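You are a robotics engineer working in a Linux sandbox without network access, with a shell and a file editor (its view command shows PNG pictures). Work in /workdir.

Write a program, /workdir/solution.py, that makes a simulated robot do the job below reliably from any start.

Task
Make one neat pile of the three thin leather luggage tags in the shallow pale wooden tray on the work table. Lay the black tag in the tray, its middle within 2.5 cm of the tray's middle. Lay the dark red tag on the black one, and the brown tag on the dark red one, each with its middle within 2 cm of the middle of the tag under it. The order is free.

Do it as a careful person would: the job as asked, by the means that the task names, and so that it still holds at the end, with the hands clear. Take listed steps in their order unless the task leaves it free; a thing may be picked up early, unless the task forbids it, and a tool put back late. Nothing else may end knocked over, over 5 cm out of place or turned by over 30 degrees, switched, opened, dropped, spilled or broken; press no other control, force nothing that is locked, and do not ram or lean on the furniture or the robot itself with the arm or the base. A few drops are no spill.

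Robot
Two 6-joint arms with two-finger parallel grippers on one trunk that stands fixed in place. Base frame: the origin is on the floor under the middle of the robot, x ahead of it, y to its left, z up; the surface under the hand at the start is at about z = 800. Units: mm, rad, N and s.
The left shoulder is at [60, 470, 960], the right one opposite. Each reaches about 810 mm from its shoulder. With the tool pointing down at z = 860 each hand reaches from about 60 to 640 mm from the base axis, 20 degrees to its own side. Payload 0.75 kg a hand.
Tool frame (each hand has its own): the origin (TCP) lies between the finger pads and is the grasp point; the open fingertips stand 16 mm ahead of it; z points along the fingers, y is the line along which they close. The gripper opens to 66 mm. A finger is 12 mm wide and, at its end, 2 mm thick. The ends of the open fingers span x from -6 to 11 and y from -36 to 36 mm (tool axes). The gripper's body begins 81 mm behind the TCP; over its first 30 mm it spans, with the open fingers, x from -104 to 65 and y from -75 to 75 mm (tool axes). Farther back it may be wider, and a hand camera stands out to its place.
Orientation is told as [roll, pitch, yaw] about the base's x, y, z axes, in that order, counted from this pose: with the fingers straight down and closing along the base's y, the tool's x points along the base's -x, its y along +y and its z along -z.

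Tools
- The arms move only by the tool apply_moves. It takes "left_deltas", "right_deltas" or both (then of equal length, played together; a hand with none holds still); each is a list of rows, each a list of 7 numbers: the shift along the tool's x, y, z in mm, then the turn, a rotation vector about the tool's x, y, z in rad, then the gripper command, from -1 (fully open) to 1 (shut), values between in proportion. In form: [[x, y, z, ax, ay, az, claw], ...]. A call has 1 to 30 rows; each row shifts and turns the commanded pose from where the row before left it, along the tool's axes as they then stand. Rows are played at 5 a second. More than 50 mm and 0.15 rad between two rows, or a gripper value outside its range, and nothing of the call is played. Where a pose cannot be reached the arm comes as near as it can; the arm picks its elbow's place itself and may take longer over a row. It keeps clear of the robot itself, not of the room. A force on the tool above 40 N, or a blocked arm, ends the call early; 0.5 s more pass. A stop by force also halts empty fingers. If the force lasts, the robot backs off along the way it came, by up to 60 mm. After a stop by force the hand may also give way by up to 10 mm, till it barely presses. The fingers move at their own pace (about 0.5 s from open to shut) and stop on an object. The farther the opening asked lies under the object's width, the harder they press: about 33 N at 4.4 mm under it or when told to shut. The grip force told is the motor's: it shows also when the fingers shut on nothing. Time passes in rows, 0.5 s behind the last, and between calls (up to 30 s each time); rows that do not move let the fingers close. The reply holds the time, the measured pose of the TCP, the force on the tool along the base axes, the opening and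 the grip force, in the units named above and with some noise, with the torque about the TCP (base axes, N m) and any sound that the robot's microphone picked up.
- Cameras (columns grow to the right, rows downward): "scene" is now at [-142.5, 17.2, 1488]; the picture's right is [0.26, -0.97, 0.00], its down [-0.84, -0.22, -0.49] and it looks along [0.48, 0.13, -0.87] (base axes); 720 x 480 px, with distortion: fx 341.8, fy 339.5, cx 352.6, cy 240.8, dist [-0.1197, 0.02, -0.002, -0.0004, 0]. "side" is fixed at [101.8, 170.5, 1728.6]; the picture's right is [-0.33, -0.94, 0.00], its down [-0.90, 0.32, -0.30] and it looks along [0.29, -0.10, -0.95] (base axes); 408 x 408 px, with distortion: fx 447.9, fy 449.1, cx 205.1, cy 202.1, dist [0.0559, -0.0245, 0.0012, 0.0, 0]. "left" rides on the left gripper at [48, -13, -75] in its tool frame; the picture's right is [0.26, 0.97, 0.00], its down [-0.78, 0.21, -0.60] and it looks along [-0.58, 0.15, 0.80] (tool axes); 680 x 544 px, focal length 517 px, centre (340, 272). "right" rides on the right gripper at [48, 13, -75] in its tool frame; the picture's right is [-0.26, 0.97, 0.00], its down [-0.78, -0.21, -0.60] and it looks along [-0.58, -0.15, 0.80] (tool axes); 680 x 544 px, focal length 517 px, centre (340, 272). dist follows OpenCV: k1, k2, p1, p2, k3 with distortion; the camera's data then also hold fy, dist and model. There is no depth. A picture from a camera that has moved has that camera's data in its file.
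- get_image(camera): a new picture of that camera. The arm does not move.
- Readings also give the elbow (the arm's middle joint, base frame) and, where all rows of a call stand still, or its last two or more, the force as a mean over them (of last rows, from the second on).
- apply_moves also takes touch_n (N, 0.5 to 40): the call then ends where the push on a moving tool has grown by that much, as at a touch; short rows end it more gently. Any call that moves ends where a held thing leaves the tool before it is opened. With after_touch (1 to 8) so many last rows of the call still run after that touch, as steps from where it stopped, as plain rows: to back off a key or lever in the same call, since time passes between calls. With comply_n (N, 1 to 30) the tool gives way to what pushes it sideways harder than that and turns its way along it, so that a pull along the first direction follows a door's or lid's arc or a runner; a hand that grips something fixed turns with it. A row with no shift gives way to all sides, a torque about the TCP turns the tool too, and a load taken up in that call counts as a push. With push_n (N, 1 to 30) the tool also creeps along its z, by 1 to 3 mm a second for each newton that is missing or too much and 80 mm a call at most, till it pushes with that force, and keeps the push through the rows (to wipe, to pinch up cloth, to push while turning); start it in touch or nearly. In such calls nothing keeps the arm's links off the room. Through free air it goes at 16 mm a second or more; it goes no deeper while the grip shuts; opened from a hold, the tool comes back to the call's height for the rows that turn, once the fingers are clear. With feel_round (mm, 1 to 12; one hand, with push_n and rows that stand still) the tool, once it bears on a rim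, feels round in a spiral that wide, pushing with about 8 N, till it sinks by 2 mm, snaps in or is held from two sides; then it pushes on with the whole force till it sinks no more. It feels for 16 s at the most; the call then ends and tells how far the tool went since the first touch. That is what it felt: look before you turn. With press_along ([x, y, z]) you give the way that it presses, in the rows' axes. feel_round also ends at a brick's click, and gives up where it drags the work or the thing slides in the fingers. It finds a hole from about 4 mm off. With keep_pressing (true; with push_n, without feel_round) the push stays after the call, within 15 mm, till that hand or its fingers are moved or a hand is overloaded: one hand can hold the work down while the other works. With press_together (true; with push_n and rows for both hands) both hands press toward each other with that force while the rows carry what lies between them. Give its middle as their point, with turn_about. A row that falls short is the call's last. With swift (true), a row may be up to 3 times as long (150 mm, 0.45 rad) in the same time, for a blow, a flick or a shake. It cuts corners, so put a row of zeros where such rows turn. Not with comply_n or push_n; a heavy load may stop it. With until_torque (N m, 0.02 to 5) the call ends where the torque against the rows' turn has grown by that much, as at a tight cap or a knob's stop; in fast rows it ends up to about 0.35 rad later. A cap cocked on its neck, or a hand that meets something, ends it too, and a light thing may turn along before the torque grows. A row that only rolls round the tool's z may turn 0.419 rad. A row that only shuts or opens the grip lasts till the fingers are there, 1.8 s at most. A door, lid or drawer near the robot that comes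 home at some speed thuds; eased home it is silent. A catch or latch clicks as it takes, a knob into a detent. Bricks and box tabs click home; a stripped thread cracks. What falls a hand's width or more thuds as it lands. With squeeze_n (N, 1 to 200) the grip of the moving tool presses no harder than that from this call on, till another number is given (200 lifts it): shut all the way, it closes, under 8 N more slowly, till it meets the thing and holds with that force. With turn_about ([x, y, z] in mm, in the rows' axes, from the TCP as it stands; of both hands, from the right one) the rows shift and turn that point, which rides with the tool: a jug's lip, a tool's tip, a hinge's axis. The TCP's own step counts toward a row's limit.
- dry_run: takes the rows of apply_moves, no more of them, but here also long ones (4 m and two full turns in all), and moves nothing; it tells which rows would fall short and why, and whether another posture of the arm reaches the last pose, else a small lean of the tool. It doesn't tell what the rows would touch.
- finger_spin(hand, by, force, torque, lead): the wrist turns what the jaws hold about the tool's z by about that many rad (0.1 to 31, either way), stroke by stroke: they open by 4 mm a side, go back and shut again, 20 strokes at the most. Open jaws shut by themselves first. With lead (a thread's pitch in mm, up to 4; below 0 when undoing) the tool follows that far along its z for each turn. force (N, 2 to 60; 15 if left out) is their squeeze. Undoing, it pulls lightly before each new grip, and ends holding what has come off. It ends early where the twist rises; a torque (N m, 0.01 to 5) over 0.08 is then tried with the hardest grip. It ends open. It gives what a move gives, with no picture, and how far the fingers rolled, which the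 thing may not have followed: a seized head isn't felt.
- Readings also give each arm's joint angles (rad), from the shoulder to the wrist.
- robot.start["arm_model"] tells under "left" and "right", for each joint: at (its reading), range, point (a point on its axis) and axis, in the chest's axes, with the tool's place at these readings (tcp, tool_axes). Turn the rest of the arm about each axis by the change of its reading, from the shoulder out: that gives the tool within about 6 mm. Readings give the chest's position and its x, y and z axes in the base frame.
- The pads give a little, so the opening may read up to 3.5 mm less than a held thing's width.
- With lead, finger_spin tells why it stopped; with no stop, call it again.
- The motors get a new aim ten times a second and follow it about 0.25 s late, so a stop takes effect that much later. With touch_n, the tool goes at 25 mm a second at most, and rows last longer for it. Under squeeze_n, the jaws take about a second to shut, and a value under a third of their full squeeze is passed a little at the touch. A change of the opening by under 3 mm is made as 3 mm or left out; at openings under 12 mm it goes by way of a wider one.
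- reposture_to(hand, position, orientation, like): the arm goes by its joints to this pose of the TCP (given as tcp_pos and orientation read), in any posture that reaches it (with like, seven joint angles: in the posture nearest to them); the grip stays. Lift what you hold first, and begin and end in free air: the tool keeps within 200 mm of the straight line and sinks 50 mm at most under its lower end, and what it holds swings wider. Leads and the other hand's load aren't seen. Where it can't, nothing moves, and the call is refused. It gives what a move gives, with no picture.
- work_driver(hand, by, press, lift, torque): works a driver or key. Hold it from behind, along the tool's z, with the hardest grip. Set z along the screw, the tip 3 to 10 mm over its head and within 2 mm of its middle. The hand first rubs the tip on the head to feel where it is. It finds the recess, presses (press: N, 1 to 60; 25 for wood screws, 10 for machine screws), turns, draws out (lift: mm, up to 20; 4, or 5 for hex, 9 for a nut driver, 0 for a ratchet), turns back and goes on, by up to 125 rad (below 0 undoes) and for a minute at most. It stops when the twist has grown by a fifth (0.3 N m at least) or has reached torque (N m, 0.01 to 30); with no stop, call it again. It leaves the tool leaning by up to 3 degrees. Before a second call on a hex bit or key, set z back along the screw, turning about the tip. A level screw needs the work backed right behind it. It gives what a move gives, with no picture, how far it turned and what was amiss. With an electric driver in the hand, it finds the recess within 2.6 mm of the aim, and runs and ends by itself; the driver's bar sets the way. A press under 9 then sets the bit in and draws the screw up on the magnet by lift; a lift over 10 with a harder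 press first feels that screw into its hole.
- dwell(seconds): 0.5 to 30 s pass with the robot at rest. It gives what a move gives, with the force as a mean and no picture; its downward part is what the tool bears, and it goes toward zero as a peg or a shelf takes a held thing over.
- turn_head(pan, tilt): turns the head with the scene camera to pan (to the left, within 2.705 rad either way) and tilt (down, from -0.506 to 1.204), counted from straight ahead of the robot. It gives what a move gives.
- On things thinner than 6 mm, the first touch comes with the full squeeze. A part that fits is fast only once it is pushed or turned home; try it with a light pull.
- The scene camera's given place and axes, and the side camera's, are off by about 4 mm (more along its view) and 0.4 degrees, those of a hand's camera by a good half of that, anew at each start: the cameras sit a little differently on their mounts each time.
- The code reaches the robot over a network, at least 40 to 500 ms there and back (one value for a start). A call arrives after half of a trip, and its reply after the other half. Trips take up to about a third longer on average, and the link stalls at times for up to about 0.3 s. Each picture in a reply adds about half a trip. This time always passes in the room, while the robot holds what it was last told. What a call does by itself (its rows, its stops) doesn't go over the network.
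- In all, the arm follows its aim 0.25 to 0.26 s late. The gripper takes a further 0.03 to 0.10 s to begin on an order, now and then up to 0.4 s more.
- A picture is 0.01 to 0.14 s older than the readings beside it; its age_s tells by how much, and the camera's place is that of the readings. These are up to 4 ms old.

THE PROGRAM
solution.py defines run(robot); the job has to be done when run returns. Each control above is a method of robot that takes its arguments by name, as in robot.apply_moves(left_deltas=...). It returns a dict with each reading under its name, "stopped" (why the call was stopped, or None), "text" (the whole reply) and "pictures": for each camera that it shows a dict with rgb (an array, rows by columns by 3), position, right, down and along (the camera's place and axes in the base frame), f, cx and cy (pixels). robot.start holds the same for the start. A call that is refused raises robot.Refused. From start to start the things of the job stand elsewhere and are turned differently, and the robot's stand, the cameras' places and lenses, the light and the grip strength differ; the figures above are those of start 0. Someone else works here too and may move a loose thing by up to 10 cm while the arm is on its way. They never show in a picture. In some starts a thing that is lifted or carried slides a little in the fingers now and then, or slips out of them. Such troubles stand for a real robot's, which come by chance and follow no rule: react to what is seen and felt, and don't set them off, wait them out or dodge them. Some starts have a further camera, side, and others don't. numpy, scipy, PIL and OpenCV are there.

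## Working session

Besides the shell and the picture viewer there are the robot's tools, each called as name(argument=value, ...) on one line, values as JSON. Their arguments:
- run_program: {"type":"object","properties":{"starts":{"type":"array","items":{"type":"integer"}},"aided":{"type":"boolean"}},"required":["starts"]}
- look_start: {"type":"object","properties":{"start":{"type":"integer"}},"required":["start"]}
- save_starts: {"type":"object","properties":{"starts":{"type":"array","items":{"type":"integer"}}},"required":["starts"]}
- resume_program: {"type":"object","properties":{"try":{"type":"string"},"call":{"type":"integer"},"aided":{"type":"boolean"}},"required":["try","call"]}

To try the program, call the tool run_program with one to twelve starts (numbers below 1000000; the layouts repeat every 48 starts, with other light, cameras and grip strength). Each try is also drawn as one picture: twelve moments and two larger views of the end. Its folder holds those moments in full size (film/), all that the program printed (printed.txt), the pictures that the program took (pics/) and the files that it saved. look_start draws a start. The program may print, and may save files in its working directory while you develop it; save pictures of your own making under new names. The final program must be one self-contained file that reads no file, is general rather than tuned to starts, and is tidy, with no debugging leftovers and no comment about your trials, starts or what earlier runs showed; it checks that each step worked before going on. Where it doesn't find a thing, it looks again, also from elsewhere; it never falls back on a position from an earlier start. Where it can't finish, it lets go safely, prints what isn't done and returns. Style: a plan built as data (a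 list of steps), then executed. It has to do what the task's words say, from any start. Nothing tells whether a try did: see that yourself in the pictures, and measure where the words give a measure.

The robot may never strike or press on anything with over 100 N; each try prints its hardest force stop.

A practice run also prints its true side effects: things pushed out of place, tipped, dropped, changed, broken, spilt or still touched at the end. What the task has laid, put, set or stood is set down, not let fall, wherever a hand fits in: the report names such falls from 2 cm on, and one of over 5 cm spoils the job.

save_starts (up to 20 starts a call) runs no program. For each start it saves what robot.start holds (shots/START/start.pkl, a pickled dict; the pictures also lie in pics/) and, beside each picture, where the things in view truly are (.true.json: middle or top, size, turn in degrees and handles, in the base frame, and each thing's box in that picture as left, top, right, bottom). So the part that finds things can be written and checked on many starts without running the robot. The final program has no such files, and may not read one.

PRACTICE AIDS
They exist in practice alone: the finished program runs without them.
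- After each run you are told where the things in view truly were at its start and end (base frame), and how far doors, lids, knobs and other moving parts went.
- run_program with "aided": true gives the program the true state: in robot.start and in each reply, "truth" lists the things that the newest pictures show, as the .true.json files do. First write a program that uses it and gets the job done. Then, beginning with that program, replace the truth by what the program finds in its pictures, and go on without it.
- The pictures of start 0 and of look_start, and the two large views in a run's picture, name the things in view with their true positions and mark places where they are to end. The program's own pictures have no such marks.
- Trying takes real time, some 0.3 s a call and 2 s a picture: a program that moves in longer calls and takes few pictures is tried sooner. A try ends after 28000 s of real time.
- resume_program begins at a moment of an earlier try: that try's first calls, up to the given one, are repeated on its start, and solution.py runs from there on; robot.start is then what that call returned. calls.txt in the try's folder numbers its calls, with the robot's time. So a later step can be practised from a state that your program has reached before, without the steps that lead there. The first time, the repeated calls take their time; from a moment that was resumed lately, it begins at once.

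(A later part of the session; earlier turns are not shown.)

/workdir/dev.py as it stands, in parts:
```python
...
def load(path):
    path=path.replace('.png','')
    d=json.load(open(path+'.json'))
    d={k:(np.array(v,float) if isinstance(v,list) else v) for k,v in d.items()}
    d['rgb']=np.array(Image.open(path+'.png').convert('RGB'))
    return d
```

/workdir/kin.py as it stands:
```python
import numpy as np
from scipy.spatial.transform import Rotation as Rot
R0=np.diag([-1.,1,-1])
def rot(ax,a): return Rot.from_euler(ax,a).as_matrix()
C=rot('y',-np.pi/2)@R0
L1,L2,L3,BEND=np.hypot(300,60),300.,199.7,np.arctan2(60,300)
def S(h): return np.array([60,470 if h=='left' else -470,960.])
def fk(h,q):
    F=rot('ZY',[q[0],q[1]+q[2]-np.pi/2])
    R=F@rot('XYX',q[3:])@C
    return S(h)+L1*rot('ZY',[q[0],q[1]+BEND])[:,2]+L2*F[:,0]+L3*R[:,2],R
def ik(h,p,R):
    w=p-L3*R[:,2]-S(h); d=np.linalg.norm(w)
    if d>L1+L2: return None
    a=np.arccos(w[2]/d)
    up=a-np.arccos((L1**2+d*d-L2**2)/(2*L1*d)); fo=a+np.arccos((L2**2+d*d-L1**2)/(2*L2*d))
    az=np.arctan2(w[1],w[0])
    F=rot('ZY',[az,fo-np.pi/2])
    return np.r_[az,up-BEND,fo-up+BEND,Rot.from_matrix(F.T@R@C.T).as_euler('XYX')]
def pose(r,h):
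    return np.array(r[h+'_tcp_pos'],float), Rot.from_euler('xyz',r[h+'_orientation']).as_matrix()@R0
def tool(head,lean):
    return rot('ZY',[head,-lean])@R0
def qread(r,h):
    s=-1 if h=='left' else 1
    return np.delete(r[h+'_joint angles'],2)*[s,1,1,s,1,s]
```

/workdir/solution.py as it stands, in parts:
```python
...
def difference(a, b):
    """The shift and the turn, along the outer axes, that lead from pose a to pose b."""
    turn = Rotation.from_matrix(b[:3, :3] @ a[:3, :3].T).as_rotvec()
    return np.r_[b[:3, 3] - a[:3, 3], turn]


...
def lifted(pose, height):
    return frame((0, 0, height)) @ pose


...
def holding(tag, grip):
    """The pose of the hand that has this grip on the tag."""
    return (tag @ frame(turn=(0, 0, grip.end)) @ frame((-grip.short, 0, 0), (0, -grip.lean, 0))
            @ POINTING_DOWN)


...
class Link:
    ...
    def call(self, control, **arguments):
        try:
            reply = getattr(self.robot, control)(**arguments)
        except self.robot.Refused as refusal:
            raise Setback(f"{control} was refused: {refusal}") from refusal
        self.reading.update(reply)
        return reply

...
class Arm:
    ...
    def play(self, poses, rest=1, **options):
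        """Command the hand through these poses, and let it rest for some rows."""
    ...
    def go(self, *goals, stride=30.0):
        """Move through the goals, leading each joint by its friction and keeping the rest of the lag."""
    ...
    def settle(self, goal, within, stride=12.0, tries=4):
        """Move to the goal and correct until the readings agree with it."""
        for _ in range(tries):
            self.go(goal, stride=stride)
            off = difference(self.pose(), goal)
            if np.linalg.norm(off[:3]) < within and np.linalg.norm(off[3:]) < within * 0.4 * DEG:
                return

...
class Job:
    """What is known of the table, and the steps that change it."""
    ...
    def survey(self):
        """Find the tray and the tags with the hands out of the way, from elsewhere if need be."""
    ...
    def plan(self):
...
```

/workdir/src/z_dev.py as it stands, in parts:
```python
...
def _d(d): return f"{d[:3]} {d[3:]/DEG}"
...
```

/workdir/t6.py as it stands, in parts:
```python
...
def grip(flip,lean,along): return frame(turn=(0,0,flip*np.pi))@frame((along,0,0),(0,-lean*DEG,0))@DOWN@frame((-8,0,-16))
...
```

```bash
cd /workdir && sed 's/  */ /g' runs/004*/log.txt | grep -v truth | cut -c1-170 | sed -n '125,175p'
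```

```text
[113] go l [405.4 -40.8 814.4] err [-1.7 -0.7 0.7] [-0.1 0. -0.4] F [-2.2, 2.2, 1.7] gap 54.1 t 140.8
[114] sight [406.8 -58.7 804.5] ypr[-91.1 -2. -1.6] hand in tag [-17.5 -2. 10.5] ypr[ 0.2 -26. -1.3]
[115] go l [409.2 -39.9 816.7] err [2. 0.5 3.1] [-0.2 0.1 0.3] F [-14.6, 16.3, 1.3] gap 54.1 t 142.3
[116] go l [407.8 -42.3 817.2] err [ 0.6 -1.9 3.6] [-0.5 -0.2 0. ] F [1.4, 0.3, 4.5] gap 54.1 t 143.4
[117] go l [406. -38.4 811.1] err [-1.2 2. -2.5] [ 0.4 -0.1 -0.4] F [2.0, -2.1, 4.2] gap 54.1 t 144.6
[118] go l [406.5 -41.8 813.8] err [-0.6 -1.4 0.2] [0.1 0. 0.1] F [-15.5, 18.0, 2.0] gap 54.1 t 145.8
[119] sight [406.6 -58.3 804.3] ypr[-91.1 -2. -1.6] hand in tag [-16.2 -0.7 10.1] ypr[ 0.6 -25.9 -1.2]
[120] go l [407.3 -48.4 807.9] err [ 0.5 0.9 -0.1] [ 0.1 -0.1 0.1] F [-15.9, 19.4, 1.3] gap 54.1 t 147.7
[121] go l [407.9 -50.1 805.8] err [ 1.1 -0.8 2.3] [-0.2 0. 0.1] F [-13.3, 17.4, 5.3] gap 54.1 t 149.0
[122] sight [407.1 -57.9 804.4] ypr[-91.2 -2. -1.6] hand in tag [-7.7 0.6 1.7] ypr[ 0.7 -26.2 -1.2]
[123] go l [408.7 -51.3 805.6] err [ 1.4 -2.4 2.5] [-0.7 -0.2 0.2] F [12.0, -12.8, 8.7] gap 53.8 t 150.6
[124] sight [407.1 -58. 804.4] ypr[-91.2 -2. -1.7] hand in tag [-6.7 1.4 1.5] ypr[ 0.6 -26.7 -0.9]
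[125] go l [408.3 -50.8 805.5] err [ 0.9 -1.8 2.9] [-0.5 -0.5 -0.3] F [5.6, -7.0, 6.2] gap 54.5 t 152.4
[126] sight [407.1 -57.8 804.4] ypr[-91.1 -1.9 -1.7] hand in tag [-7. 1. 1.4] ypr[ -0.1 -26.5 -0.7]
[127] go l [408. -50.6 804.8] err [ 0.7 -1.8 2.7] [-0.3 -1.1 -0.7] F [12.1, -14.0, 8.1] gap 54.7 t 154.1
[128] sight [406.9 -57.8 803.9] ypr[-91.1 -1.9 -1.6] hand in tag [-7.2 0.8 1.1] ypr[ -0.6 -26.3 -0.1]
[129] open_to 0 gap 43.0 18.8 [409.8 -49.4 805.2]
[129] offset left [-0.2 2.6 3.9] [-1.9 1.6 0.3]
[130] go l [402.6 -42.2 812.6] err [ -7.2 7.2 -19.4] [2.3 2.2 0.5] F [1.9, -2.4, -8.5] gap 43.0 t 157.1
[131] go l [410.1 -50.7 829.8] err [ 0.3 -1.2 -2.2] [ 0.2 0. -0. ] F [3.0, -2.2, -7.2] gap 43.0 t 158.5
[132] hold [-8.5 -0.4 1.2] ypr[ 0.1 -25. -0.2]
[132] STEP lay on pile dark red left end0 lean26 short9 [516.5 113.1 804. ] ypr[-94.5 0. 0. ]
[133] go l [437.7 25.4 835.6] err [-0.1 1. 3.6] [-0.4 -0. 0.1] F [17.0, -16.5, -5.0] gap 43.0 t 160.9
[134] go l [465.1 97.5 835.7] err [-0.4 -2. 3.7] [-0.3 0.1 0.1] F [16.0, -12.2, -6.8] gap 43.0 t 163.0
[135] go l [492.5 174.7 834.5] err [-0.7 -0. 2.5] [-0.7 0.2 0.1] F [17.8, -8.7, -6.1] gap 43.0 t 165.1
[136] go l [519.1 251.4 832.3] err [-1.8 1.5 0.3] [-0.2 -0.2 0.2] F [-13.5, 2.5, -1.0] gap 43.0 t 167.2
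[137] base [520.1 112.8 804. ] ypr[-94.5 0. 0. ] now [520.2 113. 804. ] ypr[-94.5 0. 0. ]
[138] go l [521.7 184. 837.2] err [ 2.7 -1.4 5.2] [-0. -0.7 -0.3] F [-17.6, 7.9, 1.8] gap 43.0 t 169.7
[139] go l [519. 119.7 830.5] err [ 0.2 0.4 -1.5] [ 0.7 0.2 -0.4] F [-14.1, 8.5, 2.4] gap 43.0 t 171.7
[140] hold [-8.5 -0.4 4.1] ypr[ 0.1 -29.5 -0.1]
[141] go l [518.6 120.4 818.9] err [-0.4 1. -7.1] [0.1 0.7 0.3] F [19.9, -10.6, -5.0] gap 43.0 t 173.9
[142] go l [518.5 119.2 823.2] err [-0.4 -0.3 -2.8] [ 0. -0.1 0.3] F [18.4, -9.3, -5.9] gap 43.0 t 175.3
[143] go l [515.6 118.9 826.1] err [-3.3 -0.5 0.1] [ 0. 0.5 -0.5] F [-0.5, 0.1, -9.1] gap 43.0 t 176.4
[144] go l [519.4 118.3 826.8] err [ 0.5 -1.1 2.6] [-0.1 -0.6 -0.2] F [-9.8, 5.8, 1.0] gap 43.0 t 177.5
[145] go l [521.4 121. 827.2] err [2.4 1.6 2.3] [-0.1 -0.3 0.2] F [-14.8, 6.5, 0.4] gap 43.0 t 178.6
[146] go l [519.8 120. 826.9] err [0.8 0.5 1.6] [ 0. -0.2 0.3] F [4.7, -2.6, 2.5] gap 43.0 t 179.8
[147] go l [518.8 117.3 827.9] err [-0.1 -2.1 2.9] [-0.2 0.1 -0.3] F [-18.8, 10.5, 2.1] gap 43.0 t 180.9
[148] touched [-0.6 -2.6 12.8] [-0.2 0.5 -0.3]
[149] open_to 57.0 gap 56.8 0.1 [519.8 115.5 830. ]
[150] go l [517.4 117.7 837.6] err [-2.4 2.2 -6.4] [0.8 0.7 0.1] F [-0.7, 0.5, -8.5] gap 56.8 t 184.5
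[151] go l [518.9 113.8 845.3] err [-0.8 -1.7 1.3] [-0.3 0. -0.2] F [-1.2, 0.7, -8.2] gap 56.8 t 186.0
[152] go l [521.3 149.8 846.4] err [1.2 1.5 1.4] [-0.4 -0.1 0.4] F [21.2, -10.3, -3.9] gap 56.8 t 187.6
[153] sight [520.5 105.8 816. ] ypr[-92.2 -2.9 -0.5] hand in tag [-42.4 -1.1 32.6] ypr[ 0.6 -29.7 -0.6]
[153] STEP check pile dark red 
[154] go l [341.4 400.7 982.9] err [ 1.4 0.7 12.9] [-0.9 -1.3 -0.1] F [13.9, -3.3, 1.8] gap 56.8 t 191.7
[155] rim score 0.0398
[157] rim score 0.0426
[159] rim score 0.0451
[159] overhang -0.0 [514.4 107.4 809. ] ypr[-97.5 0. 0. ]
[159] survey tray [512.5 113.5 800. ] ypr[85.5 0. 0. ] {'dark red': (array([522.7, 109.2]), -98), 'brown': (array([451.6, 327.5]), -92)} ['black', 'dark red']
[159] offset left [ 6.2 -1.6 7. ] [-2.8 0.7 5.3]
```

```bash
cd /workdir && cat runs/003_start2/solution.py | sed -n '28,100p'; python3 -c "
import pickle
L=pickle.load(open('runs/003_start2/log.pkl','rb'))
print(len(L)); print(L[3])"
```

```text
np.set_printoptions(suppress=True,precision=1,linewidth=200)
def run(robot):
  log=[]
  robot.apply_moves(right_deltas=[[0,-30,0,0,0,0,-1]]*8)
  for h,s in (('left',1),('right',-1)):
    cmd=list(pose(robot.start,h))
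    if h=='right': cmd[0]=cmd[0]-240*cmd[1][:,1]
    def go(p,R,claw=-1,step=30,extra=0,**kw):
        p0,Ra=cmd
        rv=Rot.from_matrix(Ra.T@R).as_rotvec()
        n=int(max(1,np.ceil(np.linalg.norm(p-p0)/step),np.ceil(np.linalg.norm(rv)/0.12)))
        rows=[];Rc=Ra
        for i in range(n):
            rows.append([*(Rc.T@(p-p0)/n),*(rv/n),claw]); Rc=Rc@Rot.from_rotvec(rv/n).as_matrix()
        rows+= [[0]*6+[claw]]*extra
        r=robot.apply_moves(**{h+'_deltas':[[float(x) for x in w] for w in rows]},**kw)
        cmd[:]=[p,R]
        pm,Rm=pose(r,h)
        log.append((h,p,R,{k:v for k,v in r.items() if k!='pictures'}))
        print(h[0],'err',pm-p,'lag',1000*(ik(h,p,R)-ik(h,pm,Rm)),'ikerr',abs(1000*(qread(r,h)-ik(h,pm,Rm))).max().round(1),'F',r[h+'_wrist_force'],r['stopped'])
        return r
    for tip,head in (([350,200*s,900],-90*s),([580,30*s,900],-40*s)):
        R=tool(np.radians(head),np.radians(30))
        go(np.array(tip,float),R)
        q=ik(h,*cmd)
        for sg in (1,-1):
            go(*fk(h,q+sg*np.array([.04,-.04,.04,.06,.06,.06])))
            go(*cmd,extra=3)
            go(*fk(h,q+sg*np.array([.045,-.045,.045,.065,.065,.065])))
        go(*fk(h,q))
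        print()
    go(np.array([300,430*s,1000.]),R0)
  pickle.dump(log,open('log.pkl','wb'))
34
('left', array([337.8487824 , 228.44124457, 899.21096876]), array([[ 0.0715038 ,  0.99666478, -0.03932574],
       [ 0.8869637 , -0.08156997, -0.45457864],
       [-0.45627032, -0.0023764 , -0.88983804]]), {'stopped': None, 'text': "t: 9.7\nleft_tcp_pos: [339.2, 225.9, 894.9]\nleft_orientation: [-0.011, -0.475, -1.641]\nleft_wrist_force: [12.1, -7.4, -5.3]\nleft_ft_torque: [-0.12, -0.31, 0.29]\nleft_finger_gap: 66.0\nleft_gripper_force: 0.1\nleft_joint angles: [0.489, 0.091, 0.0, 2.126, 0.609, 0.827, -1.553]\nleft_elbow: [135.9, 428.9, 1252.8]\nright_tcp_pos: [277.4, -328.8, 1059.2]\nright_orientation: [-0.009, 0.012, 0.0]\nright_wrist_force: [7.0, 5.6, 3.2]\nright_ft_torque: [0.03, -0.2, -0.03]\nright_finger_gap: 66.0\nright_gripper_force: 0.0\nright_joint angles: [0.576, -0.321, 0.0, 1.906, 0.0, 1.571, 0.576]\nright_elbow: [27.8, -490.9, 1263.3]\nleft joints allow a turn about the tool's z of: [1.396, -4.538]\nchest position: [0.2, 0.1, 959.9]\nchest axes: [[1.0, 0.0, 0.0], [0.0, 1.0, 0.0], [0.0, 0.0, 1.0]]\nhead pan, tilt: [-0.145, 0.887]", 't': 9.7, 'left_tcp_pos': [339.2, 225.9, 894.9], 'left_orientation': [-0.011, -0.475, -1.641], 'left_wrist_force': [12.1, -7.4, -5.3], 'left_ft_torque': [-0.12, -0.31, 0.29], 'left_finger_gap': 66.0, 'left_gripper_force': 0.1, 'left_joint angles': [0.489, 0.091, 0.0, 2.126, 0.609, 0.827, -1.553], 'left_elbow': [135.9, 428.9, 1252.8], 'right_tcp_pos': [277.4, -328.8, 1059.2], 'right_orientation': [-0.009, 0.012, 0.0], 'right_wrist_force': [7.0, 5.6, 3.2], 'right_ft_torque': [0.03, -0.2, -0.03], 'right_finger_gap': 66.0, 'right_gripper_force': 0.0, 'right_joint angles': [0.576, -0.321, 0.0, 1.906, 0.0, 1.571, 0.576], 'right_elbow': [27.8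, -490.9, 1263.3], "left joints allow a turn about the tool's z of": [1.396, -4.538], 'chest position': [0.2, 0.1, 959.9], 'chest axes': [[1.0, 0.0, 0.0], [0.0, 1.0, 0.0], [0.0, 0.0, 1.0]], 'head pan, tilt': [-0.145, 0.887], 'truth': [{'name': 'leather luggage tag', 'centre': [364.0, 85.0, 802.0], 'size': [44.0, 84.0, 5.0], 'yaw': -180.0, 'tilt': 0, 'foot_top_z': [800.0, 805.0]}, {'name': 'leather tag tray', 'centre': [608.0, 20.0, 806.0], 'size': [200.0, 130.0, 12.0], 'yaw': 90.0, 'tilt': 0, 'foot_top_z': [800.0, 812.0]}, {'name': 'leather luggage tag', 'centre': [484.0, -14.0, 802.0], 'size': [44.0, 84.0, 5.0], 'yaw': -180.0, 'tilt': 0, 'foot_top_z': [800.0, 805.0]}, {'name': 'leather luggage tag', 'centre': [510.0, 212.0, 802.0], 'size': [44.0, 84.0, 5.0], 'yaw': -180.0, 'tilt': 0, 'foot_top_z': [800.0, 805.0]}, {'name': 'work table middle drawer', 'centre': [522.0, 450.0, 694.0], 'handles': [[327.0, 450.0, 716.0]], 'moves': 'slides', 'axis': [-1.0, 0.0, 0.0], 'now': 0.0, 'shut_open': [0.0, 323.0]}, {'name': 'rechargeable battery', 'centre': [700.0, 270.0, 817.0], 'size': [49.0, 25.0, 25.0], 'yaw': -92.0, 'tilt': 0, 'foot_top_z': [804.0, 829.0]}, {'name': 'rechargeable battery', 'centre': [700.0, 350.0, 817.0], 'size': [49.0, 25.0, 25.0], 'yaw': -96.0, 'tilt': 0, 'foot_top_z': [804.0, 829.0]}, {'name': 'battery tray', 'centre': [730.0, 310.0, 808.0], 'size': [170.0, 130.0, 16.0], 'yaw': -90.0, 'tilt': 0, 'foot_top_z': [800.0, 816.0]}, {'name': 'rechargeable battery', 'centre': [700.0, 443.0, 817.0], 'size': [49.0, 25.0, 25.0], 'yaw': -88.0, 'tilt': 0, 'foot_top_z': [804.0, 829.0]}, {'name': 'battery tester test button', 'centre': [745.0, 89.0, 830.0], 'handles': [[745.0, 89.0, 833.0]], 'moves': 'slides', 'axis': [0.0, 0.0, -1.0], 'now': -0.0, 'shut_open': [0.0, 3.0]},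 {'name': 'battery tester', 'centre': [760.0, 120.0, 822.0], 'size': [100.0, 110.0, 45.0], 'yaw': -84.0, 'tilt': 0, 'foot_top_z': [800.0, 845.0]}, {'name': 'work table right drawer', 'centre': [522.0, -125.0, 694.0], 'handles': [[328.0, -125.0, 716.0]], 'moves': 'slides', 'axis': [-1.0, 0.0, 0.0], 'now': 0.0, 'shut_open': [0.0, 323.0]}]})
```

```bash
cd /workdir && cat > t8.py <<'E'
import pickle, numpy as np
from kin import *
np.set_printoptions(suppress=True,precision=2,linewidth=200)
def jac(h,q):
    p,R=fk(h,q); J=np.zeros((6,6))
    for j in range(6):
        d=np.zeros(6); d[j]=1e-5
        p2,R2=fk(h,q+d)
        J[:3,j]=(p2-p)/1e-5/1000; J[3:,j]=Rot.from_matrix(R2@R.T).as_rotvec()/1e-5
    return J
for n in (0,2,7):
    L=pickle.load(open(f'runs/003_start{n}/log.pkl','rb'))
    print('start',n)
    for h,p,R,r in L[:17]:
        pm,Rm=pose(r,h); q=ik(h,pm,Rm); qc=ik(h,p,R)
        tau=jac(h,q).T@np.r_[r[h+'_wrist_force'],r[h+'_ft_torque']]
        print(h[0],np.round(1000*(qc-qread(r,h)),1),-tau, r['stopped'] and 'STOP')
E
python3 t8.py
```

```text
start 0
l [ -3.6  12.4   8.5 -16.5  -4.3   8. ] [-0.39  1.99  1.47  0.08 -0.15 -0.09] None
l [  5.4 -23.6   9.5  -0.5  10.7   4. ] [-0.84 -0.69  3.82  0.7   2.78  0.12] None
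l [  3.4 -21.6   7.5  -3.5   6.7   2. ] [-0.73 -1.02  3.01  0.51  2.45  0.08] None
l [  3.4 -18.6   5.5  -2.5   1.7   2. ] [-0.08 -1.33  1.13  0.36  1.42  0.09] None
l [-10.6  19.4 -14.5 -15.5 -10.3  -6. ] [ 1.29  0.04 -3.67 -0.63 -2.39 -0.15] None
l [ -8.6  16.4 -10.5 -10.5  -5.3  -5. ] [ 0.44  0.36 -2.18 -0.48 -1.56 -0.12] None
l [ -6.6  17.4  -9.5 -13.5  -4.3  -1. ] [ 0.23  0.41 -1.89 -0.51 -1.34 -0.15] None
l [ -1.6 -20.6   8.5   2.5  -0.3  -2. ] [-0.7  -0.86  3.91  0.78  2.77  0.13] None
l [-7.   3.2 -3.8 -0.2 -4.4 -7.7] [-0.3  -3.15 -6.1   0.   -5.19  0.03] None
l [  0.  -38.8   4.2   1.8  -0.4   3.3] [0.3  1.73 6.38 0.06 6.35 0.05] None
l [  0.  -36.8   3.2  -0.2  -2.4   2.3] [0.12 0.79 5.6  0.1  5.97 0.13] None
l [  2.  -41.8   8.2  -0.2  -4.4   3.3] [ 0.14 -2.24  0.44  0.19  1.79  0.1 ] None
l [ -3.   -0.8  12.2  -8.2 -24.4  -2.7] [-0.18 -2.37 -5.54 -0.28 -5.34 -0.09] None
l [ -1.   -1.8  17.2  -8.2 -24.4  -0.7] [-0.05 -2.71 -5.44 -0.24 -5.01 -0.11] None
l [ -1.  -10.8  29.2 -11.2 -25.4   1.3] [-0.25  2.93  2.22 -0.18  0.92 -0.11] None
l [  2.  -55.8  31.2  -0.2 -20.4   3.3] [ 0.7  -3.19 -0.38  0.32  1.36  0.09] None
l [ 9.9 -2.2 10.5  3.  -7.7  3.9] [0.29 0.45 4.21 0.32 2.7  0.03] None
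start 2
l [ 1.4 11.4 11.5 -6.5 -2.3  6. ] [ 0.16  1.85  2.01  0.39  0.54 -0.05] None
l [  3.4 -16.6   6.5  12.5   6.7  -3. ] [-0.84 -0.46  3.88  0.65  2.69  0.05] None
l [  3.4 -15.6   6.5   3.5   3.7  -3. ] [-0.98 -0.8   3.24  0.4   2.54  0.  ] None
l [  3.4 -18.6   7.5   6.5   8.7   2. ] [-1.18 -0.66  3.95  0.61  2.96  0.11] None
l [ -5.6  10.4  -7.5   0.5  -8.3 -13. ] [ 1.17 -0.48 -4.14 -0.76 -2.42 -0.13] None
l [ -3.6   9.4  -4.5   0.5  -5.3 -13. ] [ 0.35  0.08 -3.06 -0.68 -1.86 -0.11] None
l [-1.6  8.4 -2.5 -6.5 -3.3  3. ] [ 0.48 -0.08 -2.89 -0.46 -1.81  0.01] None
l [  3.4 -20.6   6.5  11.5   6.7   1. ] [-0.44 -1.13  3.29  0.68  2.49  0.09] None
l [ -5.   -6.8  20.2   4.8 -13.4  -7.7] [-0.31 -3.62 -6.46 -0.01 -5.43  0.01] None
l [  0.  -50.8  34.2   4.8 -14.4   3.3] [0.6  1.26 6.07 0.22 6.35 0.07] None
l [  0.  -45.8  25.2   3.8 -14.4   3.3] [0.17 1.59 6.07 0.07 6.02 0.07] None
l [  3.  -43.8  18.2   2.8  -9.4   7.3] [0.09 1.95 6.66 0.03 6.33 0.09] None
l [ -1.  -22.8  50.2  -1.2 -29.4  -0.7] [ 0.54 -2.64 -5.51 -0.02 -5.16 -0.01] None
l [ -3.  -24.8  50.2   0.8 -31.4  -0.7] [ 0.48 -2.81 -4.9  -0.08 -4.34 -0.07] None
l [ -3.  -28.8  57.2  -4.2 -36.4  -2.7] [ 0.13 -3.16 -5.94 -0.12 -5.43 -0.05] None
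l [ -1.  -52.8  32.2   9.8  -9.4   1.3] [0.01 1.84 6.23 0.19 6.41 0.12] None
l [  9.9 -11.2  12.5  12.    1.3   5.9] [0.17 0.33 3.72 0.19 2.54 0.05] None
start 7
l [ 5.4 11.4 13.5 -9.5 -6.3 10. ] [ 0.1   2.53  2.4   0.44  0.18 -0.09] None
l [  3.4 -23.6  11.5   8.5   3.7   2. ] [-1.16 -0.63  4.4   0.74  3.08  0.11] None
l [  3.4 -21.6   9.5   6.5   1.7   0. ] [-1.13 -0.94  3.75  0.59  2.88  0.14] None
l [  4.4 -23.6  11.5   8.5   2.7  -2. ] [-1.2  -0.48  4.37  0.71  3.04  0.1 ] None
l [ -1.6  14.4   1.5 -15.5 -17.3   9. ] [ 0.85 -0.7  -4.33 -0.87 -2.35 -0.12] None
l [  0.4  12.4   4.5 -13.5 -15.3  11. ] [ 1.1  -0.53 -4.29 -0.83 -2.44 -0.17] None
l [ -3.6  10.4   1.5 -11.5 -13.3   6. ] [ 1.28 -0.49 -5.04 -0.89 -2.9  -0.13] None
l [  7.4 -20.6  13.5   0.5   0.7   6. ] [-1.22 -0.51  4.3   0.78  2.9   0.15] None
l [ -7.   -3.8  17.2   7.8 -18.4 -12.7] [-0.31 -3.46 -6.67  0.04 -5.77  0.06] None
l [  2.  -46.8  20.2   6.8  -7.4   2.3] [0.75 1.13 5.88 0.25 6.17 0.07] None
l [  2.  -46.8  20.2   4.8 -12.4   0.3] [-0.14 -0.81  3.78  0.07  4.83  0.09] None
l [  3.  -41.8   8.2   9.8  -4.4   0.3] [-0.29 -2.28 -3.22 -0.14 -2.32 -0.11] STOP
l [  2.  -40.8  29.2   7.8 -24.4  -4.7] [ 0.86 -2.6  -6.13 -0.08 -5.99 -0.15] None
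l [  2.  -41.8  34.2   8.8 -24.4  -4.7] [ 0.34 -2.88 -5.93 -0.14 -5.61 -0.09] None
l [  1.  -43.8  38.2  10.8 -17.4  -2.7] [ 0.11  4.22  3.88 -0.04  2.24 -0.1 ] None
l [  6.  -87.8  39.2  12.8 -11.4   8.3] [ 0.1  -2.84 -3.83 -0.1  -2.84 -0.04] STOP
l [ 40.9 -67.2  -8.5   2.   23.3  40.9] [0.16 0.39 4.51 0.35 2.93 0.07] None
```

```bash
cd /workdir && cat > t8.py <<'E'
import pickle, numpy as np
from kin import *
np.set_printoptions(suppress=True,precision=2,linewidth=200)
def jac(h,q):
    def w(q):
        p,R=fk(h,q); return p-L3*R[:,2]
    J=np.zeros((3,3))
    for j in range(3):
        d=np.zeros(6); d[j]=1e-5
        J[:3,j]=(w(q+d)-w(q))/1e-5/1000
    return J
for n in (0,2,7):
    L=pickle.load(open(f'runs/003_start{n}/log.pkl','rb'))
    print('start',n)
    for h,p,R,r in L[:17]:
        pm,Rm=pose(r,h); q=ik(h,pm,Rm); qc=ik(h,p,R)
        tau=jac(h,q).T@np.r_[r[h+'_wrist_force']]
        print(h[0],np.round(1000*(qc-q),1)[:3],-tau,r[h+'_ft_torque'], r['stopped'] and 'STOP')
E
python3 t8.py
```

```text
start 0
l [-3.2 13.2  5.3] [-0.56  1.97  1.46] [0.15, 0.27, -0.26] None
l [  5.2 -22.3   8.1] [ 0.53 -3.25  1.27] [-0.12, -0.26, 0.27] None
l [  3.1 -21.1   7.1] [ 0.45 -3.24  0.79] [-0.12, -0.26, 0.23] None
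l [  2.8 -17.3   4.5] [ 0.65 -2.61 -0.15] [-0.15, -0.23, 0.23] None
l [-10.5  21.3 -15.7] [-0.05  2.17 -1.54] [0.13, 0.22, -0.31] None
l [ -9.4  18.2 -12.3] [-0.44  1.78 -0.76] [0.1, 0.24, -0.29] None
l [ -7.7  18.4 -10.6] [-0.57  1.66 -0.64] [0.11, 0.19, -0.29] None
l [ -1.2 -20.    6.6] [ 0.75 -3.41  1.36] [-0.1, -0.26, 0.3] None
l [-5.6  4.1 -5.8] [-0.24  2.04 -0.92] [-0.18, -0.1, -0.01] None
l [  0.6 -36.8   0.9] [-0.06 -4.61  0.04] [-0.27, -0.21, 0.0] None
l [  0.7 -35.8   0.8] [-0.17 -5.17 -0.36] [-0.31, -0.17, 0.06] None
l [  2.  -40.5   6.3] [ 0.05 -4.03 -1.35] [-0.29, -0.19, 0.04] None
l [-2.9  1.7  9. ] [-0.38  2.97 -0.21] [0.32, 0.11, -0.02] None
l [-1.4  2.1  9.3] [-0.26  2.29 -0.43] [0.27, 0.07, -0.04] None
l [-1.5 -9.9 27.6] [-0.22  2.02  1.3 ] [0.37, 0.18, -0.05] None
l [  1.8 -54.8  28.3] [ 0.62 -4.55 -1.74] [-0.26, -0.1, 0.03] None
l [ 9.4 -1.   9.3] [ 0.33 -2.25  1.51] [-0.1, -0.29, 0.03] None
start 2
l [ 2.1 11.8  9.7] [0.35 1.13 1.29] [0.05, -0.26, 0.09] None
l [  3.4 -16.    4.9] [ 0.45 -2.95  1.38] [-0.1, -0.26, 0.2] None
l [  2.4 -14.2   4.4] [ 0.19 -3.08  0.96] [-0.1, -0.29, 0.16] None
l [  3.4 -17.6   5.3] [ 0.28 -3.32  1.29] [-0.12, -0.31, 0.29] None
l [-6.  11.7 -8.5] [-0.18  1.78 -1.89] [0.13, 0.24, -0.3] None
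l [-4.  10.5 -6.9] [-0.68  1.88 -1.26] [0.09, 0.23, -0.27] None
l [-1.4  9.6 -2.7] [-0.43  1.64 -1.17] [0.05, 0.33, -0.2] None
l [  4.9 -19.    6.1] [ 0.85 -3.43  0.98] [-0.12, -0.29, 0.27] None
l [-4.3 -5.7 18.6] [-0.31  1.81 -1.03] [-0.26, -0.18, -0.04] None
l [  0.8 -48.   28.8] [ 0.21 -5.08 -0.27] [-0.23, -0.06, 0.0] None
l [  1.3 -45.8  27.1] [-0.15 -4.43  0.05] [0.01, 0.21, 0.03] None
l [  3.4 -41.2  15.5] [-0.24 -4.37  0.34] [0.16, 0.38, 0.08] None
l [ -2.  -23.3  50.2] [ 0.25  2.52 -0.36] [-0.15, -0.28, 0.06] None
l [ -2.2 -21.   45.3] [ 0.2   1.53 -0.56] [-0.02, -0.2, 0.01] None
l [ -3.5 -25.3  53.2] [-0.18  2.25 -0.53] [-0.19, -0.28, -0.01] None
l [ -1.1 -52.4  31.7] [ 0.09 -4.57 -0.18] [-0.34, -0.15, 0.05] None
l [ 11.3 -11.4  11.2] [ 0.25 -2.21  1.18] [-0.04, -0.35, 0.05] None
start 7
l [ 4.3 10.3 12.6] [0.07 2.03 1.9 ] [0.1, 0.09, -0.16] None
l [  4.  -22.8   9.4] [ 0.37 -3.45  1.58] [-0.13, -0.2, 0.24] None
l [  2.5 -22.2   9.3] [ 0.32 -3.5   1.19] [-0.08, -0.22, 0.27] None
l [  4.7 -21.9   8.7] [ 0.29 -3.26  1.59] [-0.13, -0.23, 0.24] None
l [-1.7 16.3 -0.6] [-0.42  1.59 -2.04] [0.13, 0.2, -0.27] None
l [-0.7 14.   2.2] [-0.26  1.77 -1.99] [0.12, 0.18, -0.31] None
l [-3.6 11.1 -0.3] [-0.3   2.24 -2.32] [0.1, 0.24, -0.3] None
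l [  5.4 -18.9  11.3] [ 0.31 -3.15  1.66] [-0.16, -0.19, 0.28] None
l [-5.9 -1.3 13. ] [-0.29  2.31 -0.9 ] [-0.22, -0.06, 0.0] None
l [  3.4 -45.3  16.6] [ 0.35 -5.04 -0.28] [-0.28, -0.14, 0.0] None
l [  2.8 -43.7  14.9] [-0.35 -5.64 -1.04] [-0.31, -0.17, 0.02] None
l [  2.9 -42.2  10.2] [-0.22  0.04 -0.91] [-0.09, -0.28, -0.09] STOP
l [  1.8 -38.3  26.2] [ 0.35  3.38 -0.16] [0.29, 0.06, -0.08] None
l [  2.1 -41.7  33.5] [-0.05  2.71 -0.33] [0.21, 0.06, -0.05] None
l [  1.8 -41.5  34.2] [0.17 1.98 1.64] [0.33, 0.14, -0.05] None
l [  6.2 -86.2  36.8] [ 0.08 -0.01 -1.  ] [-0.13, -0.34, 0.02] STOP
l [ 41.2 -65.5 -10.2] [ 0.25 -2.54  1.59] [-0.19, -0.24, 0.08] None
```

```bash
cd /workdir && cat > exp1.py <<'E'
def run(robot):
    job = Job(robot)
    job.survey()
    steps = job.plan()
    st = [s for s in steps if s.action == 'lay on pile'][0]
    arm = job.arms[st.grip.hand]
    hand = holding(st.goal, st.grip)
    arm.opening = 44
    arm.go(lifted(hand, 60))
    for push, rows in ((1, 6), (3, 6), (1, 15), (3, 15)):
        arm.settle(lifted(hand, 35), 5)
        arm.go(lifted(hand, 14), stride=8)
        down = arm.command[:3, :3].T @ (0, 0, -1)
        t0 = job.link.reading['t']
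        r = job.link.call('apply_moves', **{arm.hand + '_deltas': [[0] * 6 + [1 - 2 * 44 / 66]] * rows}, push_n=push, press_along=down.tolist())
        print(push, rows, r['stopped'], _d(difference(hand, arm.pose())), r[arm.hand + '_wrist_force'], r['t'] - t0)
        print([l for l in r['text'].splitlines() if not l.startswith(('left', 'right', 'chest', 'head', 't:'))])
        r = job.link.call('dwell', seconds=1)
        print('   after', _d(difference(hand, arm.pose())), r[arm.hand + '_wrist_force'])
        for k in range(5):
            arm.play([lifted(arm.command, -2)])
            print('   -2', _d(difference(hand, arm.pose())), job.link.reading[arm.hand + '_wrist_force'])
        arm.play([lifted(arm.command, 25)])
E
(cat src/[a-f]_*.py src/z_dev.py exp1.py) > solution.py
```

```text
(no output)
```

run_program(starts=[0,2], aided=true)

```text
start 0: the program ran to its end; ended at 80 s after 53 calls; force stops 0; side effects: none; picture: runs/005_start0/film.png
truly, at the start (base frame, mm): leather luggage tag middle [289.0, 129.0, 802.0], turned 180.0 degrees; leather tag tray middle [516.0, 116.0, 806.0], turned -95.0 degrees; leather luggage tag middle [518.0, -72.0, 802.0], turned 180.0 degrees; leather luggage tag middle [455.0, 328.0, 802.0], turned 180.0 degrees; rechargeable battery middle [650.0, 350.0, 817.0], turned -96.0 degrees; rechargeable battery middle [650.0, 270.0, 817.0], turned -92.0 degrees; work table right drawer middle [472.0, -125.0, 694.0], slid to 0.0 (shut 0.0, open 323.0); rechargeable battery middle [650.0, 443.0, 817.0], turned -88.0 degrees; battery tray middle [680.0, 310.0, 808.0], turned -90.0 degrees; wool ball middle [630.0, -268.0, 839.0], turned -150.0 degrees; work table middle drawer middle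 [472.0, 450.0, 694.0], slid to 0.0 (shut 0.0, open 323.0); spare battery dish middle [680.0, 443.0, 808.0], turned -90.0 degrees; thimble middle [660.0, 515.0, 815.0], turned -90.0 degrees; rechargeable battery middle [710.0, 443.0, 817.0], turned -84.0 degrees; battery tester test button middle [695.0, 88.0, 830.0], slid to -0.0 (shut 0.0, open 3.0); battery tester middle [710.0, 120.0, 822.0], turned -84.0 degrees
truly, at the end (base frame, mm): leather luggage tag middle [289.0, 129.0, 802.0], turned 180.0 degrees; leather tag tray middle [510.0, 119.0, 806.0], turned -96.0 degrees; leather luggage tag middle [518.0, -72.0, 802.0], turned 180.0 degrees; leather luggage tag middle [455.0, 328.0, 802.0], turned 180.0 degrees; battery tester test button middle [695.0, 88.0, 830.0], slid to -0.0 (shut 0.0, open 3.0); battery tester middle [710.0, 120.0, 822.0], turned -84.0 degrees; rechargeable battery middle [650.0, 270.0, 817.0], turned -92.0 degrees; battery tester bay contact spring middle [735.0, 147.0, 838.0], slid to -0.0 (shut 0.0, open 3.0); battery tray middle [680.0, 310.0, 808.0], turned -90.0 degrees; rechargeable battery middle [650.0, 350.0, 817.0], turned -96.0 degrees; work table right drawer middle [472.0, -125.0, 694.0], slid to 0.0 (shut 0.0, open 323.0); wool ball middle [630.0, -268.0, 839.0], turned -150.0 degrees; rechargeable battery middle [650.0, 443.0, 817.0], turned -88.0 degrees; work table middle drawer middle [472.0, 450.0, 694.0], slid to 0.0 (shut 0.0, open 323.0); spare battery dish middle [680.0, 443.0, 808.0], turned -90.0 degrees; rechargeable battery middle [710.0, 443.0, 817.0], turned -84.0 degrees
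truly, parts that move: work table right drawer slides from 0 (shut) to 323 (open) mm: 0 at the start, 0 to 0 on the way, 0 at the end; work table middle drawer slides from 0 (shut) to 323 (open) mm: 0 at the start, 0 to 0 on the way, 0 at the end; battery tester test button slides from 0 (shut) to 3 (open) mm: -0 at the start, -0 to -0 on the way, -0 at the end; battery charger front bay contact spring slides from 0 (shut) to 3 (open) mm: -0 at the start, -0 to -0 on the way, -0 at the end; battery tester bay contact spring slides from 0 (shut) to 3 (open) mm: -0 at the start, -0 to -0 on the way, -0 at the end
1 6 None [ 1.  -0.4  8.7] [-0.1 -0.3  0. ] [2.9, -2.3, 5.2] 1.8999999999999986
[]
   after [ 0.8 -0.2  8. ] [-0.1 -0.2 -0. ] [1.0, -1.1, 4.7]
   -2 [0.7 0.3 6.1] [-0.  -0.3 -0.1] [2.9, -2.1, 5.3]
   -2 [1.  0.1 4.6] [-0.1 -0.3  0. ] [0.9, -1.1, 7.7]
   -2 [1.1 0.1 4.5] [-0.2 -0.3  0.1] [-0.5, 0.5, 9.0]
   -2 [1.2 0.1 4.5] [-0.2 -0.3  0.1] [-11.6, 8.2, 8.1]
   -2 [ 1.8 -0.5  4.7] [-0.4 -0.3  0.1] [-2.5, 2.1, 10.0]
3 6 None [2.1 2.  5.9] [-0.4 -0.6  0. ] [2.8, -1.7, 5.7] 1.8999999999999986
[]
   after [1.7 2.2 5.3] [-0.4 -0.5 -0. ] [2.0, -1.2, 4.9]
   -2 [2.1 1.7 5. ] [-0.6 -0.7  0.1] [-0.5, 0.7, 8.2]
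   -2 [2.5 1.1 4.9] [-0.7 -0.7  0.1] [3.5, -0.7, 10.6]
   -2 [2.6 1.1 4.8] [-0.7 -0.7  0.1] [-5.9, 4.2, 12.6]
   -2 [3.  0.6 4.8] [-1.  -0.9  0.3] [5.9, -1.8, 13.3]
   -2 [3.4 0.5 4.7] [-1.  -0.9  0.3] [-1.4, 2.3, 14.2]
1 15 None [ 1.9 -0.8  8.7] [-0.8 -1.1  0.1] [1.0, -1.7, 4.7] 3.799999999999997
[]
   after [ 1.8 -0.8  8.1] [-0.8 -1.1  0.1] [1.2, -1.6, 6.0]
   -2 [ 1.  -0.1  5.8] [-0.7 -1.   0.1] [1.1, 0.3, 4.8]
   -2 [ 1.1 -0.   5.2] [-0.8 -1.1  0.1] [1.5, -1.4, 7.1]
   -2 [ 1.3 -0.2  5.1] [-0.9 -1.1  0.1] [2.7, -0.6, 9.3]
   -2 [ 1.6 -0.3  5.1] [-1.  -1.2  0.3] [-1.1, 1.4, 10.5]
   -2 [ 2.  -1.1  5.1] [-1.1 -1.3  0.3] [-3.6, 3.0, 11.3]
3 15 None [-0.1 -3.3  5. ] [-1.1 -0.7  0.2] [0.6, -0.4, 7.7] 3.700000000000003
[]
   after [-0.1 -3.3  5. ] [-1.1 -0.7  0.2] [0.7, 0.6, 8.8]
   -2 [ 0.1 -3.2  4.9] [-1.3 -0.7  0.3] [12.8, -7.1, 12.5]
   -2 [ 0.1 -3.2  5. ] [-1.3 -0.7  0.3] [-1.5, 3.6, 10.9]
   -2 [ 0.2 -3.2  5. ] [-1.3 -0.7  0.3] [-1.9, 3.8, 13.2]
   -2 [ 0.4 -3.3  4.9] [-1.4 -0.8  0.3] [-1.0, 3.3, 14.7]
   -2 [ 1.  -4.   4.8] [-1.5 -0.9  0.3] [-1.5, 2.6, 15.8]

start 2: the program ran to its end; ended at 84 s after 51 calls; force stops 0; side effects: tag tray is still touched; picture: runs/005_start2/film.png
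truly, at the start (base frame, mm): leather luggage tag middle [364.0, 85.0, 802.0], turned -180.0 degrees; leather tag tray middle [608.0, 20.0, 806.0], turned 90.0 degrees; leather luggage tag middle [484.0, -14.0, 802.0], turned -180.0 degrees; leather luggage tag middle [510.0, 212.0, 802.0], turned -180.0 degrees; rechargeable battery middle [700.0, 270.0, 817.0], turned -92.0 degrees; rechargeable battery middle [700.0, 350.0, 817.0], turned -96.0 degrees; work table right drawer middle [522.0, -125.0, 694.0], slid to 0.0 (shut 0.0, open 323.0); battery tray middle [730.0, 310.0, 808.0], turned -90.0 degrees; work table middle drawer middle [522.0, 450.0, 694.0], slid to 0.0 (shut 0.0, open 323.0); battery tester test button middle [745.0, 89.0, 830.0], slid to -0.0 (shut 0.0, open 3.0)
truly, at the end (base frame, mm): leather luggage tag middle [364.0, 85.0, 802.0], turned -180.0 degrees; leather tag tray middle [607.0, 22.0, 806.0], turned 90.0 degrees; leather luggage tag middle [484.0, -14.0, 802.0], turned -180.0 degrees; leather luggage tag middle [510.0, 212.0, 802.0], turned -180.0 degrees; battery tester test button middle [745.0, 89.0, 830.0], slid to -0.0 (shut 0.0, open 3.0); battery tester middle [760.0, 120.0, 822.0], turned -84.0 degrees; battery tester bay contact spring middle [785.0, 147.0, 838.0], slid to -0.0 (shut 0.0, open 3.0); work table right drawer middle [522.0, -125.0, 694.0], slid to 0.0 (shut 0.0, open 323.0); rechargeable battery middle [700.0, 270.0, 817.0], turned -92.0 degrees; battery tray middle [730.0, 310.0, 808.0], turned -90.0 degrees; rechargeable battery middle [700.0, 350.0, 817.0], turned -96.0 degrees; eyelet press middle [935.0, -100.0, 845.0], turned -90.0 degrees; battery charger middle [977.0, 150.0, 825.0], turned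 -90.0 degrees; eyelet press lever middle [961.0, -100.0, 954.0], turned to -0.0 degrees (shut 0.0, open 55.0); wool ball middle [728.0, -350.0, 839.0], turned -150.0 degrees; camping lantern switch middle [925.0, 303.0, 827.0], slid to 0.0 (shut 0.0, open 24.0)
truly, parts that move: work table right drawer slides from 0 (shut) to 323 (open) mm: 0 at the start, 0 to 0 on the way, 0 at the end; work table middle drawer slides from 0 (shut) to 323 (open) mm: 0 at the start, 0 to 0 on the way, 0 at the end; battery tester test button slides from 0 (shut) to 3 (open) mm: -0 at the start, -0 to -0 on the way, -0 at the end; battery tester bay contact spring slides from 0 (shut) to 3 (open) mm: -0 at the start, -0 to -0 on the way, -0 at the end; eyelet press lever turns from 0 (shut) to 55 (open) degrees: -0 at the start, -0 to -0 on the way, -0 at the end; camping lantern switch slides from 0 (shut) to 24 (open) mm: 0 at the start, 0 to 0 on the way, 0 at the end
1 6 None [-0.7  0.3  5.8] [-0.1  0.2 -0.1] [-9.9, 5.4, 6.3] 2.0
[]
   after [-0.5  0.2  5.7] [-0.2  0.3 -0.1] [-9.4, 5.7, 6.2]
   -2 [0.  0.1 5.7] [-0.3  0.2 -0.1] [0.4, -0.7, 6.3]
   -2 [ 0.6 -0.1  5.8] [-0.5  0.  -0.1] [-2.8, 1.0, 6.8]
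   -2 [ 0.7 -0.5  5.4] [-0.6 -0.   0. ] [-6.2, 4.0, 8.7]
   -2 [ 1.  -0.7  5.4] [-0.6 -0.1  0. ] [-10.6, 7.5, 10.7]
   -2 [ 1.9 -1.1  5.5] [-0.8 -0.3  0.2] [-6.0, 4.1, 10.2]
3 6 None [-1.7 -5.2  9.2] [-1.  -0.9 -0.3] [3.3, -1.3, 4.6] 2.0
[]
   after [-2.1 -4.9  8. ] [-1.  -0.8 -0.4] [1.9, 0.5, 4.4]
   -2 [-2.5 -4.9  6.2] [-1.  -0.7 -0.4] [-3.1, 2.5, 5.1]
   -2 [-2.  -5.2  6.1] [-1.1 -0.8 -0.3] [-2.2, 1.3, 5.7]
   -2 [-1.9 -5.9  5.7] [-1.3 -0.9 -0.3] [-2.3, 2.2, 6.9]
   -2 [-1.5 -6.   5.6] [-1.5 -0.9 -0. ] [-4.8, 4.7, 7.4]
   -2 [-0.8 -6.1  5.6] [-1.5 -0.9  0.1] [-9.1, 6.6, 9.0]
1 15 None [ 2.3 -2.2  5.8] [-1.2 -0.9  0.5] [-5.8, 2.7, 6.4] 3.9000000000000057
[]
   after [ 2.5 -2.1  5.8] [-1.2 -0.9  0.5] [-5.7, 2.6, 5.6]
   -2 [ 2.5 -2.1  5.8] [-1.2 -0.9  0.5] [-0.8, 1.9, 7.5]
   -2 [ 2.6 -2.3  5.8] [-1.4 -0.9  0.5] [-3.2, 2.0, 7.5]
   -2 [ 3.3 -2.9  5.7] [-1.7 -0.9  0.6] [-8.9, 5.2, 10.1]
   -2 [ 4.1 -3.3  5.6] [-1.7 -1.3  0.7] [-8.3, 5.2, 9.2]
   -2 [ 4.6 -3.6  5.7] [-1.9 -1.3  0.7] [1.1, -0.9, 9.5]
3 15 None [ 8.6 -4.1  6.2] [-2.2 -2.8  0.9] [-3.0, 2.2, 9.8] 3.9000000000000057
[]
   after [ 8.6 -4.2  6.2] [-2.2 -2.8  0.9] [-2.0, 2.2, 8.9]
   -2 [ 8.7 -4.5  6.2] [-2.3 -2.9  0.9] [-5.7, 3.0, 10.1]
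   -2 [ 9.1 -4.7  6.1] [-2.5 -2.9  1. ] [-10.3, 5.8, 10.6]
   -2 [ 9.5 -5.1  6.2] [-2.6 -3.   1. ] [-14.1, 8.7, 11.5]
   -2 [10.8 -5.8  5.9] [-2.8 -3.2  1.1] [-5.3, 4.2, 10.5]
   -2 [11.3 -6.2  5.8] [-2.9 -3.4  1.1] [-4.3, 3.2, 12.2]
```

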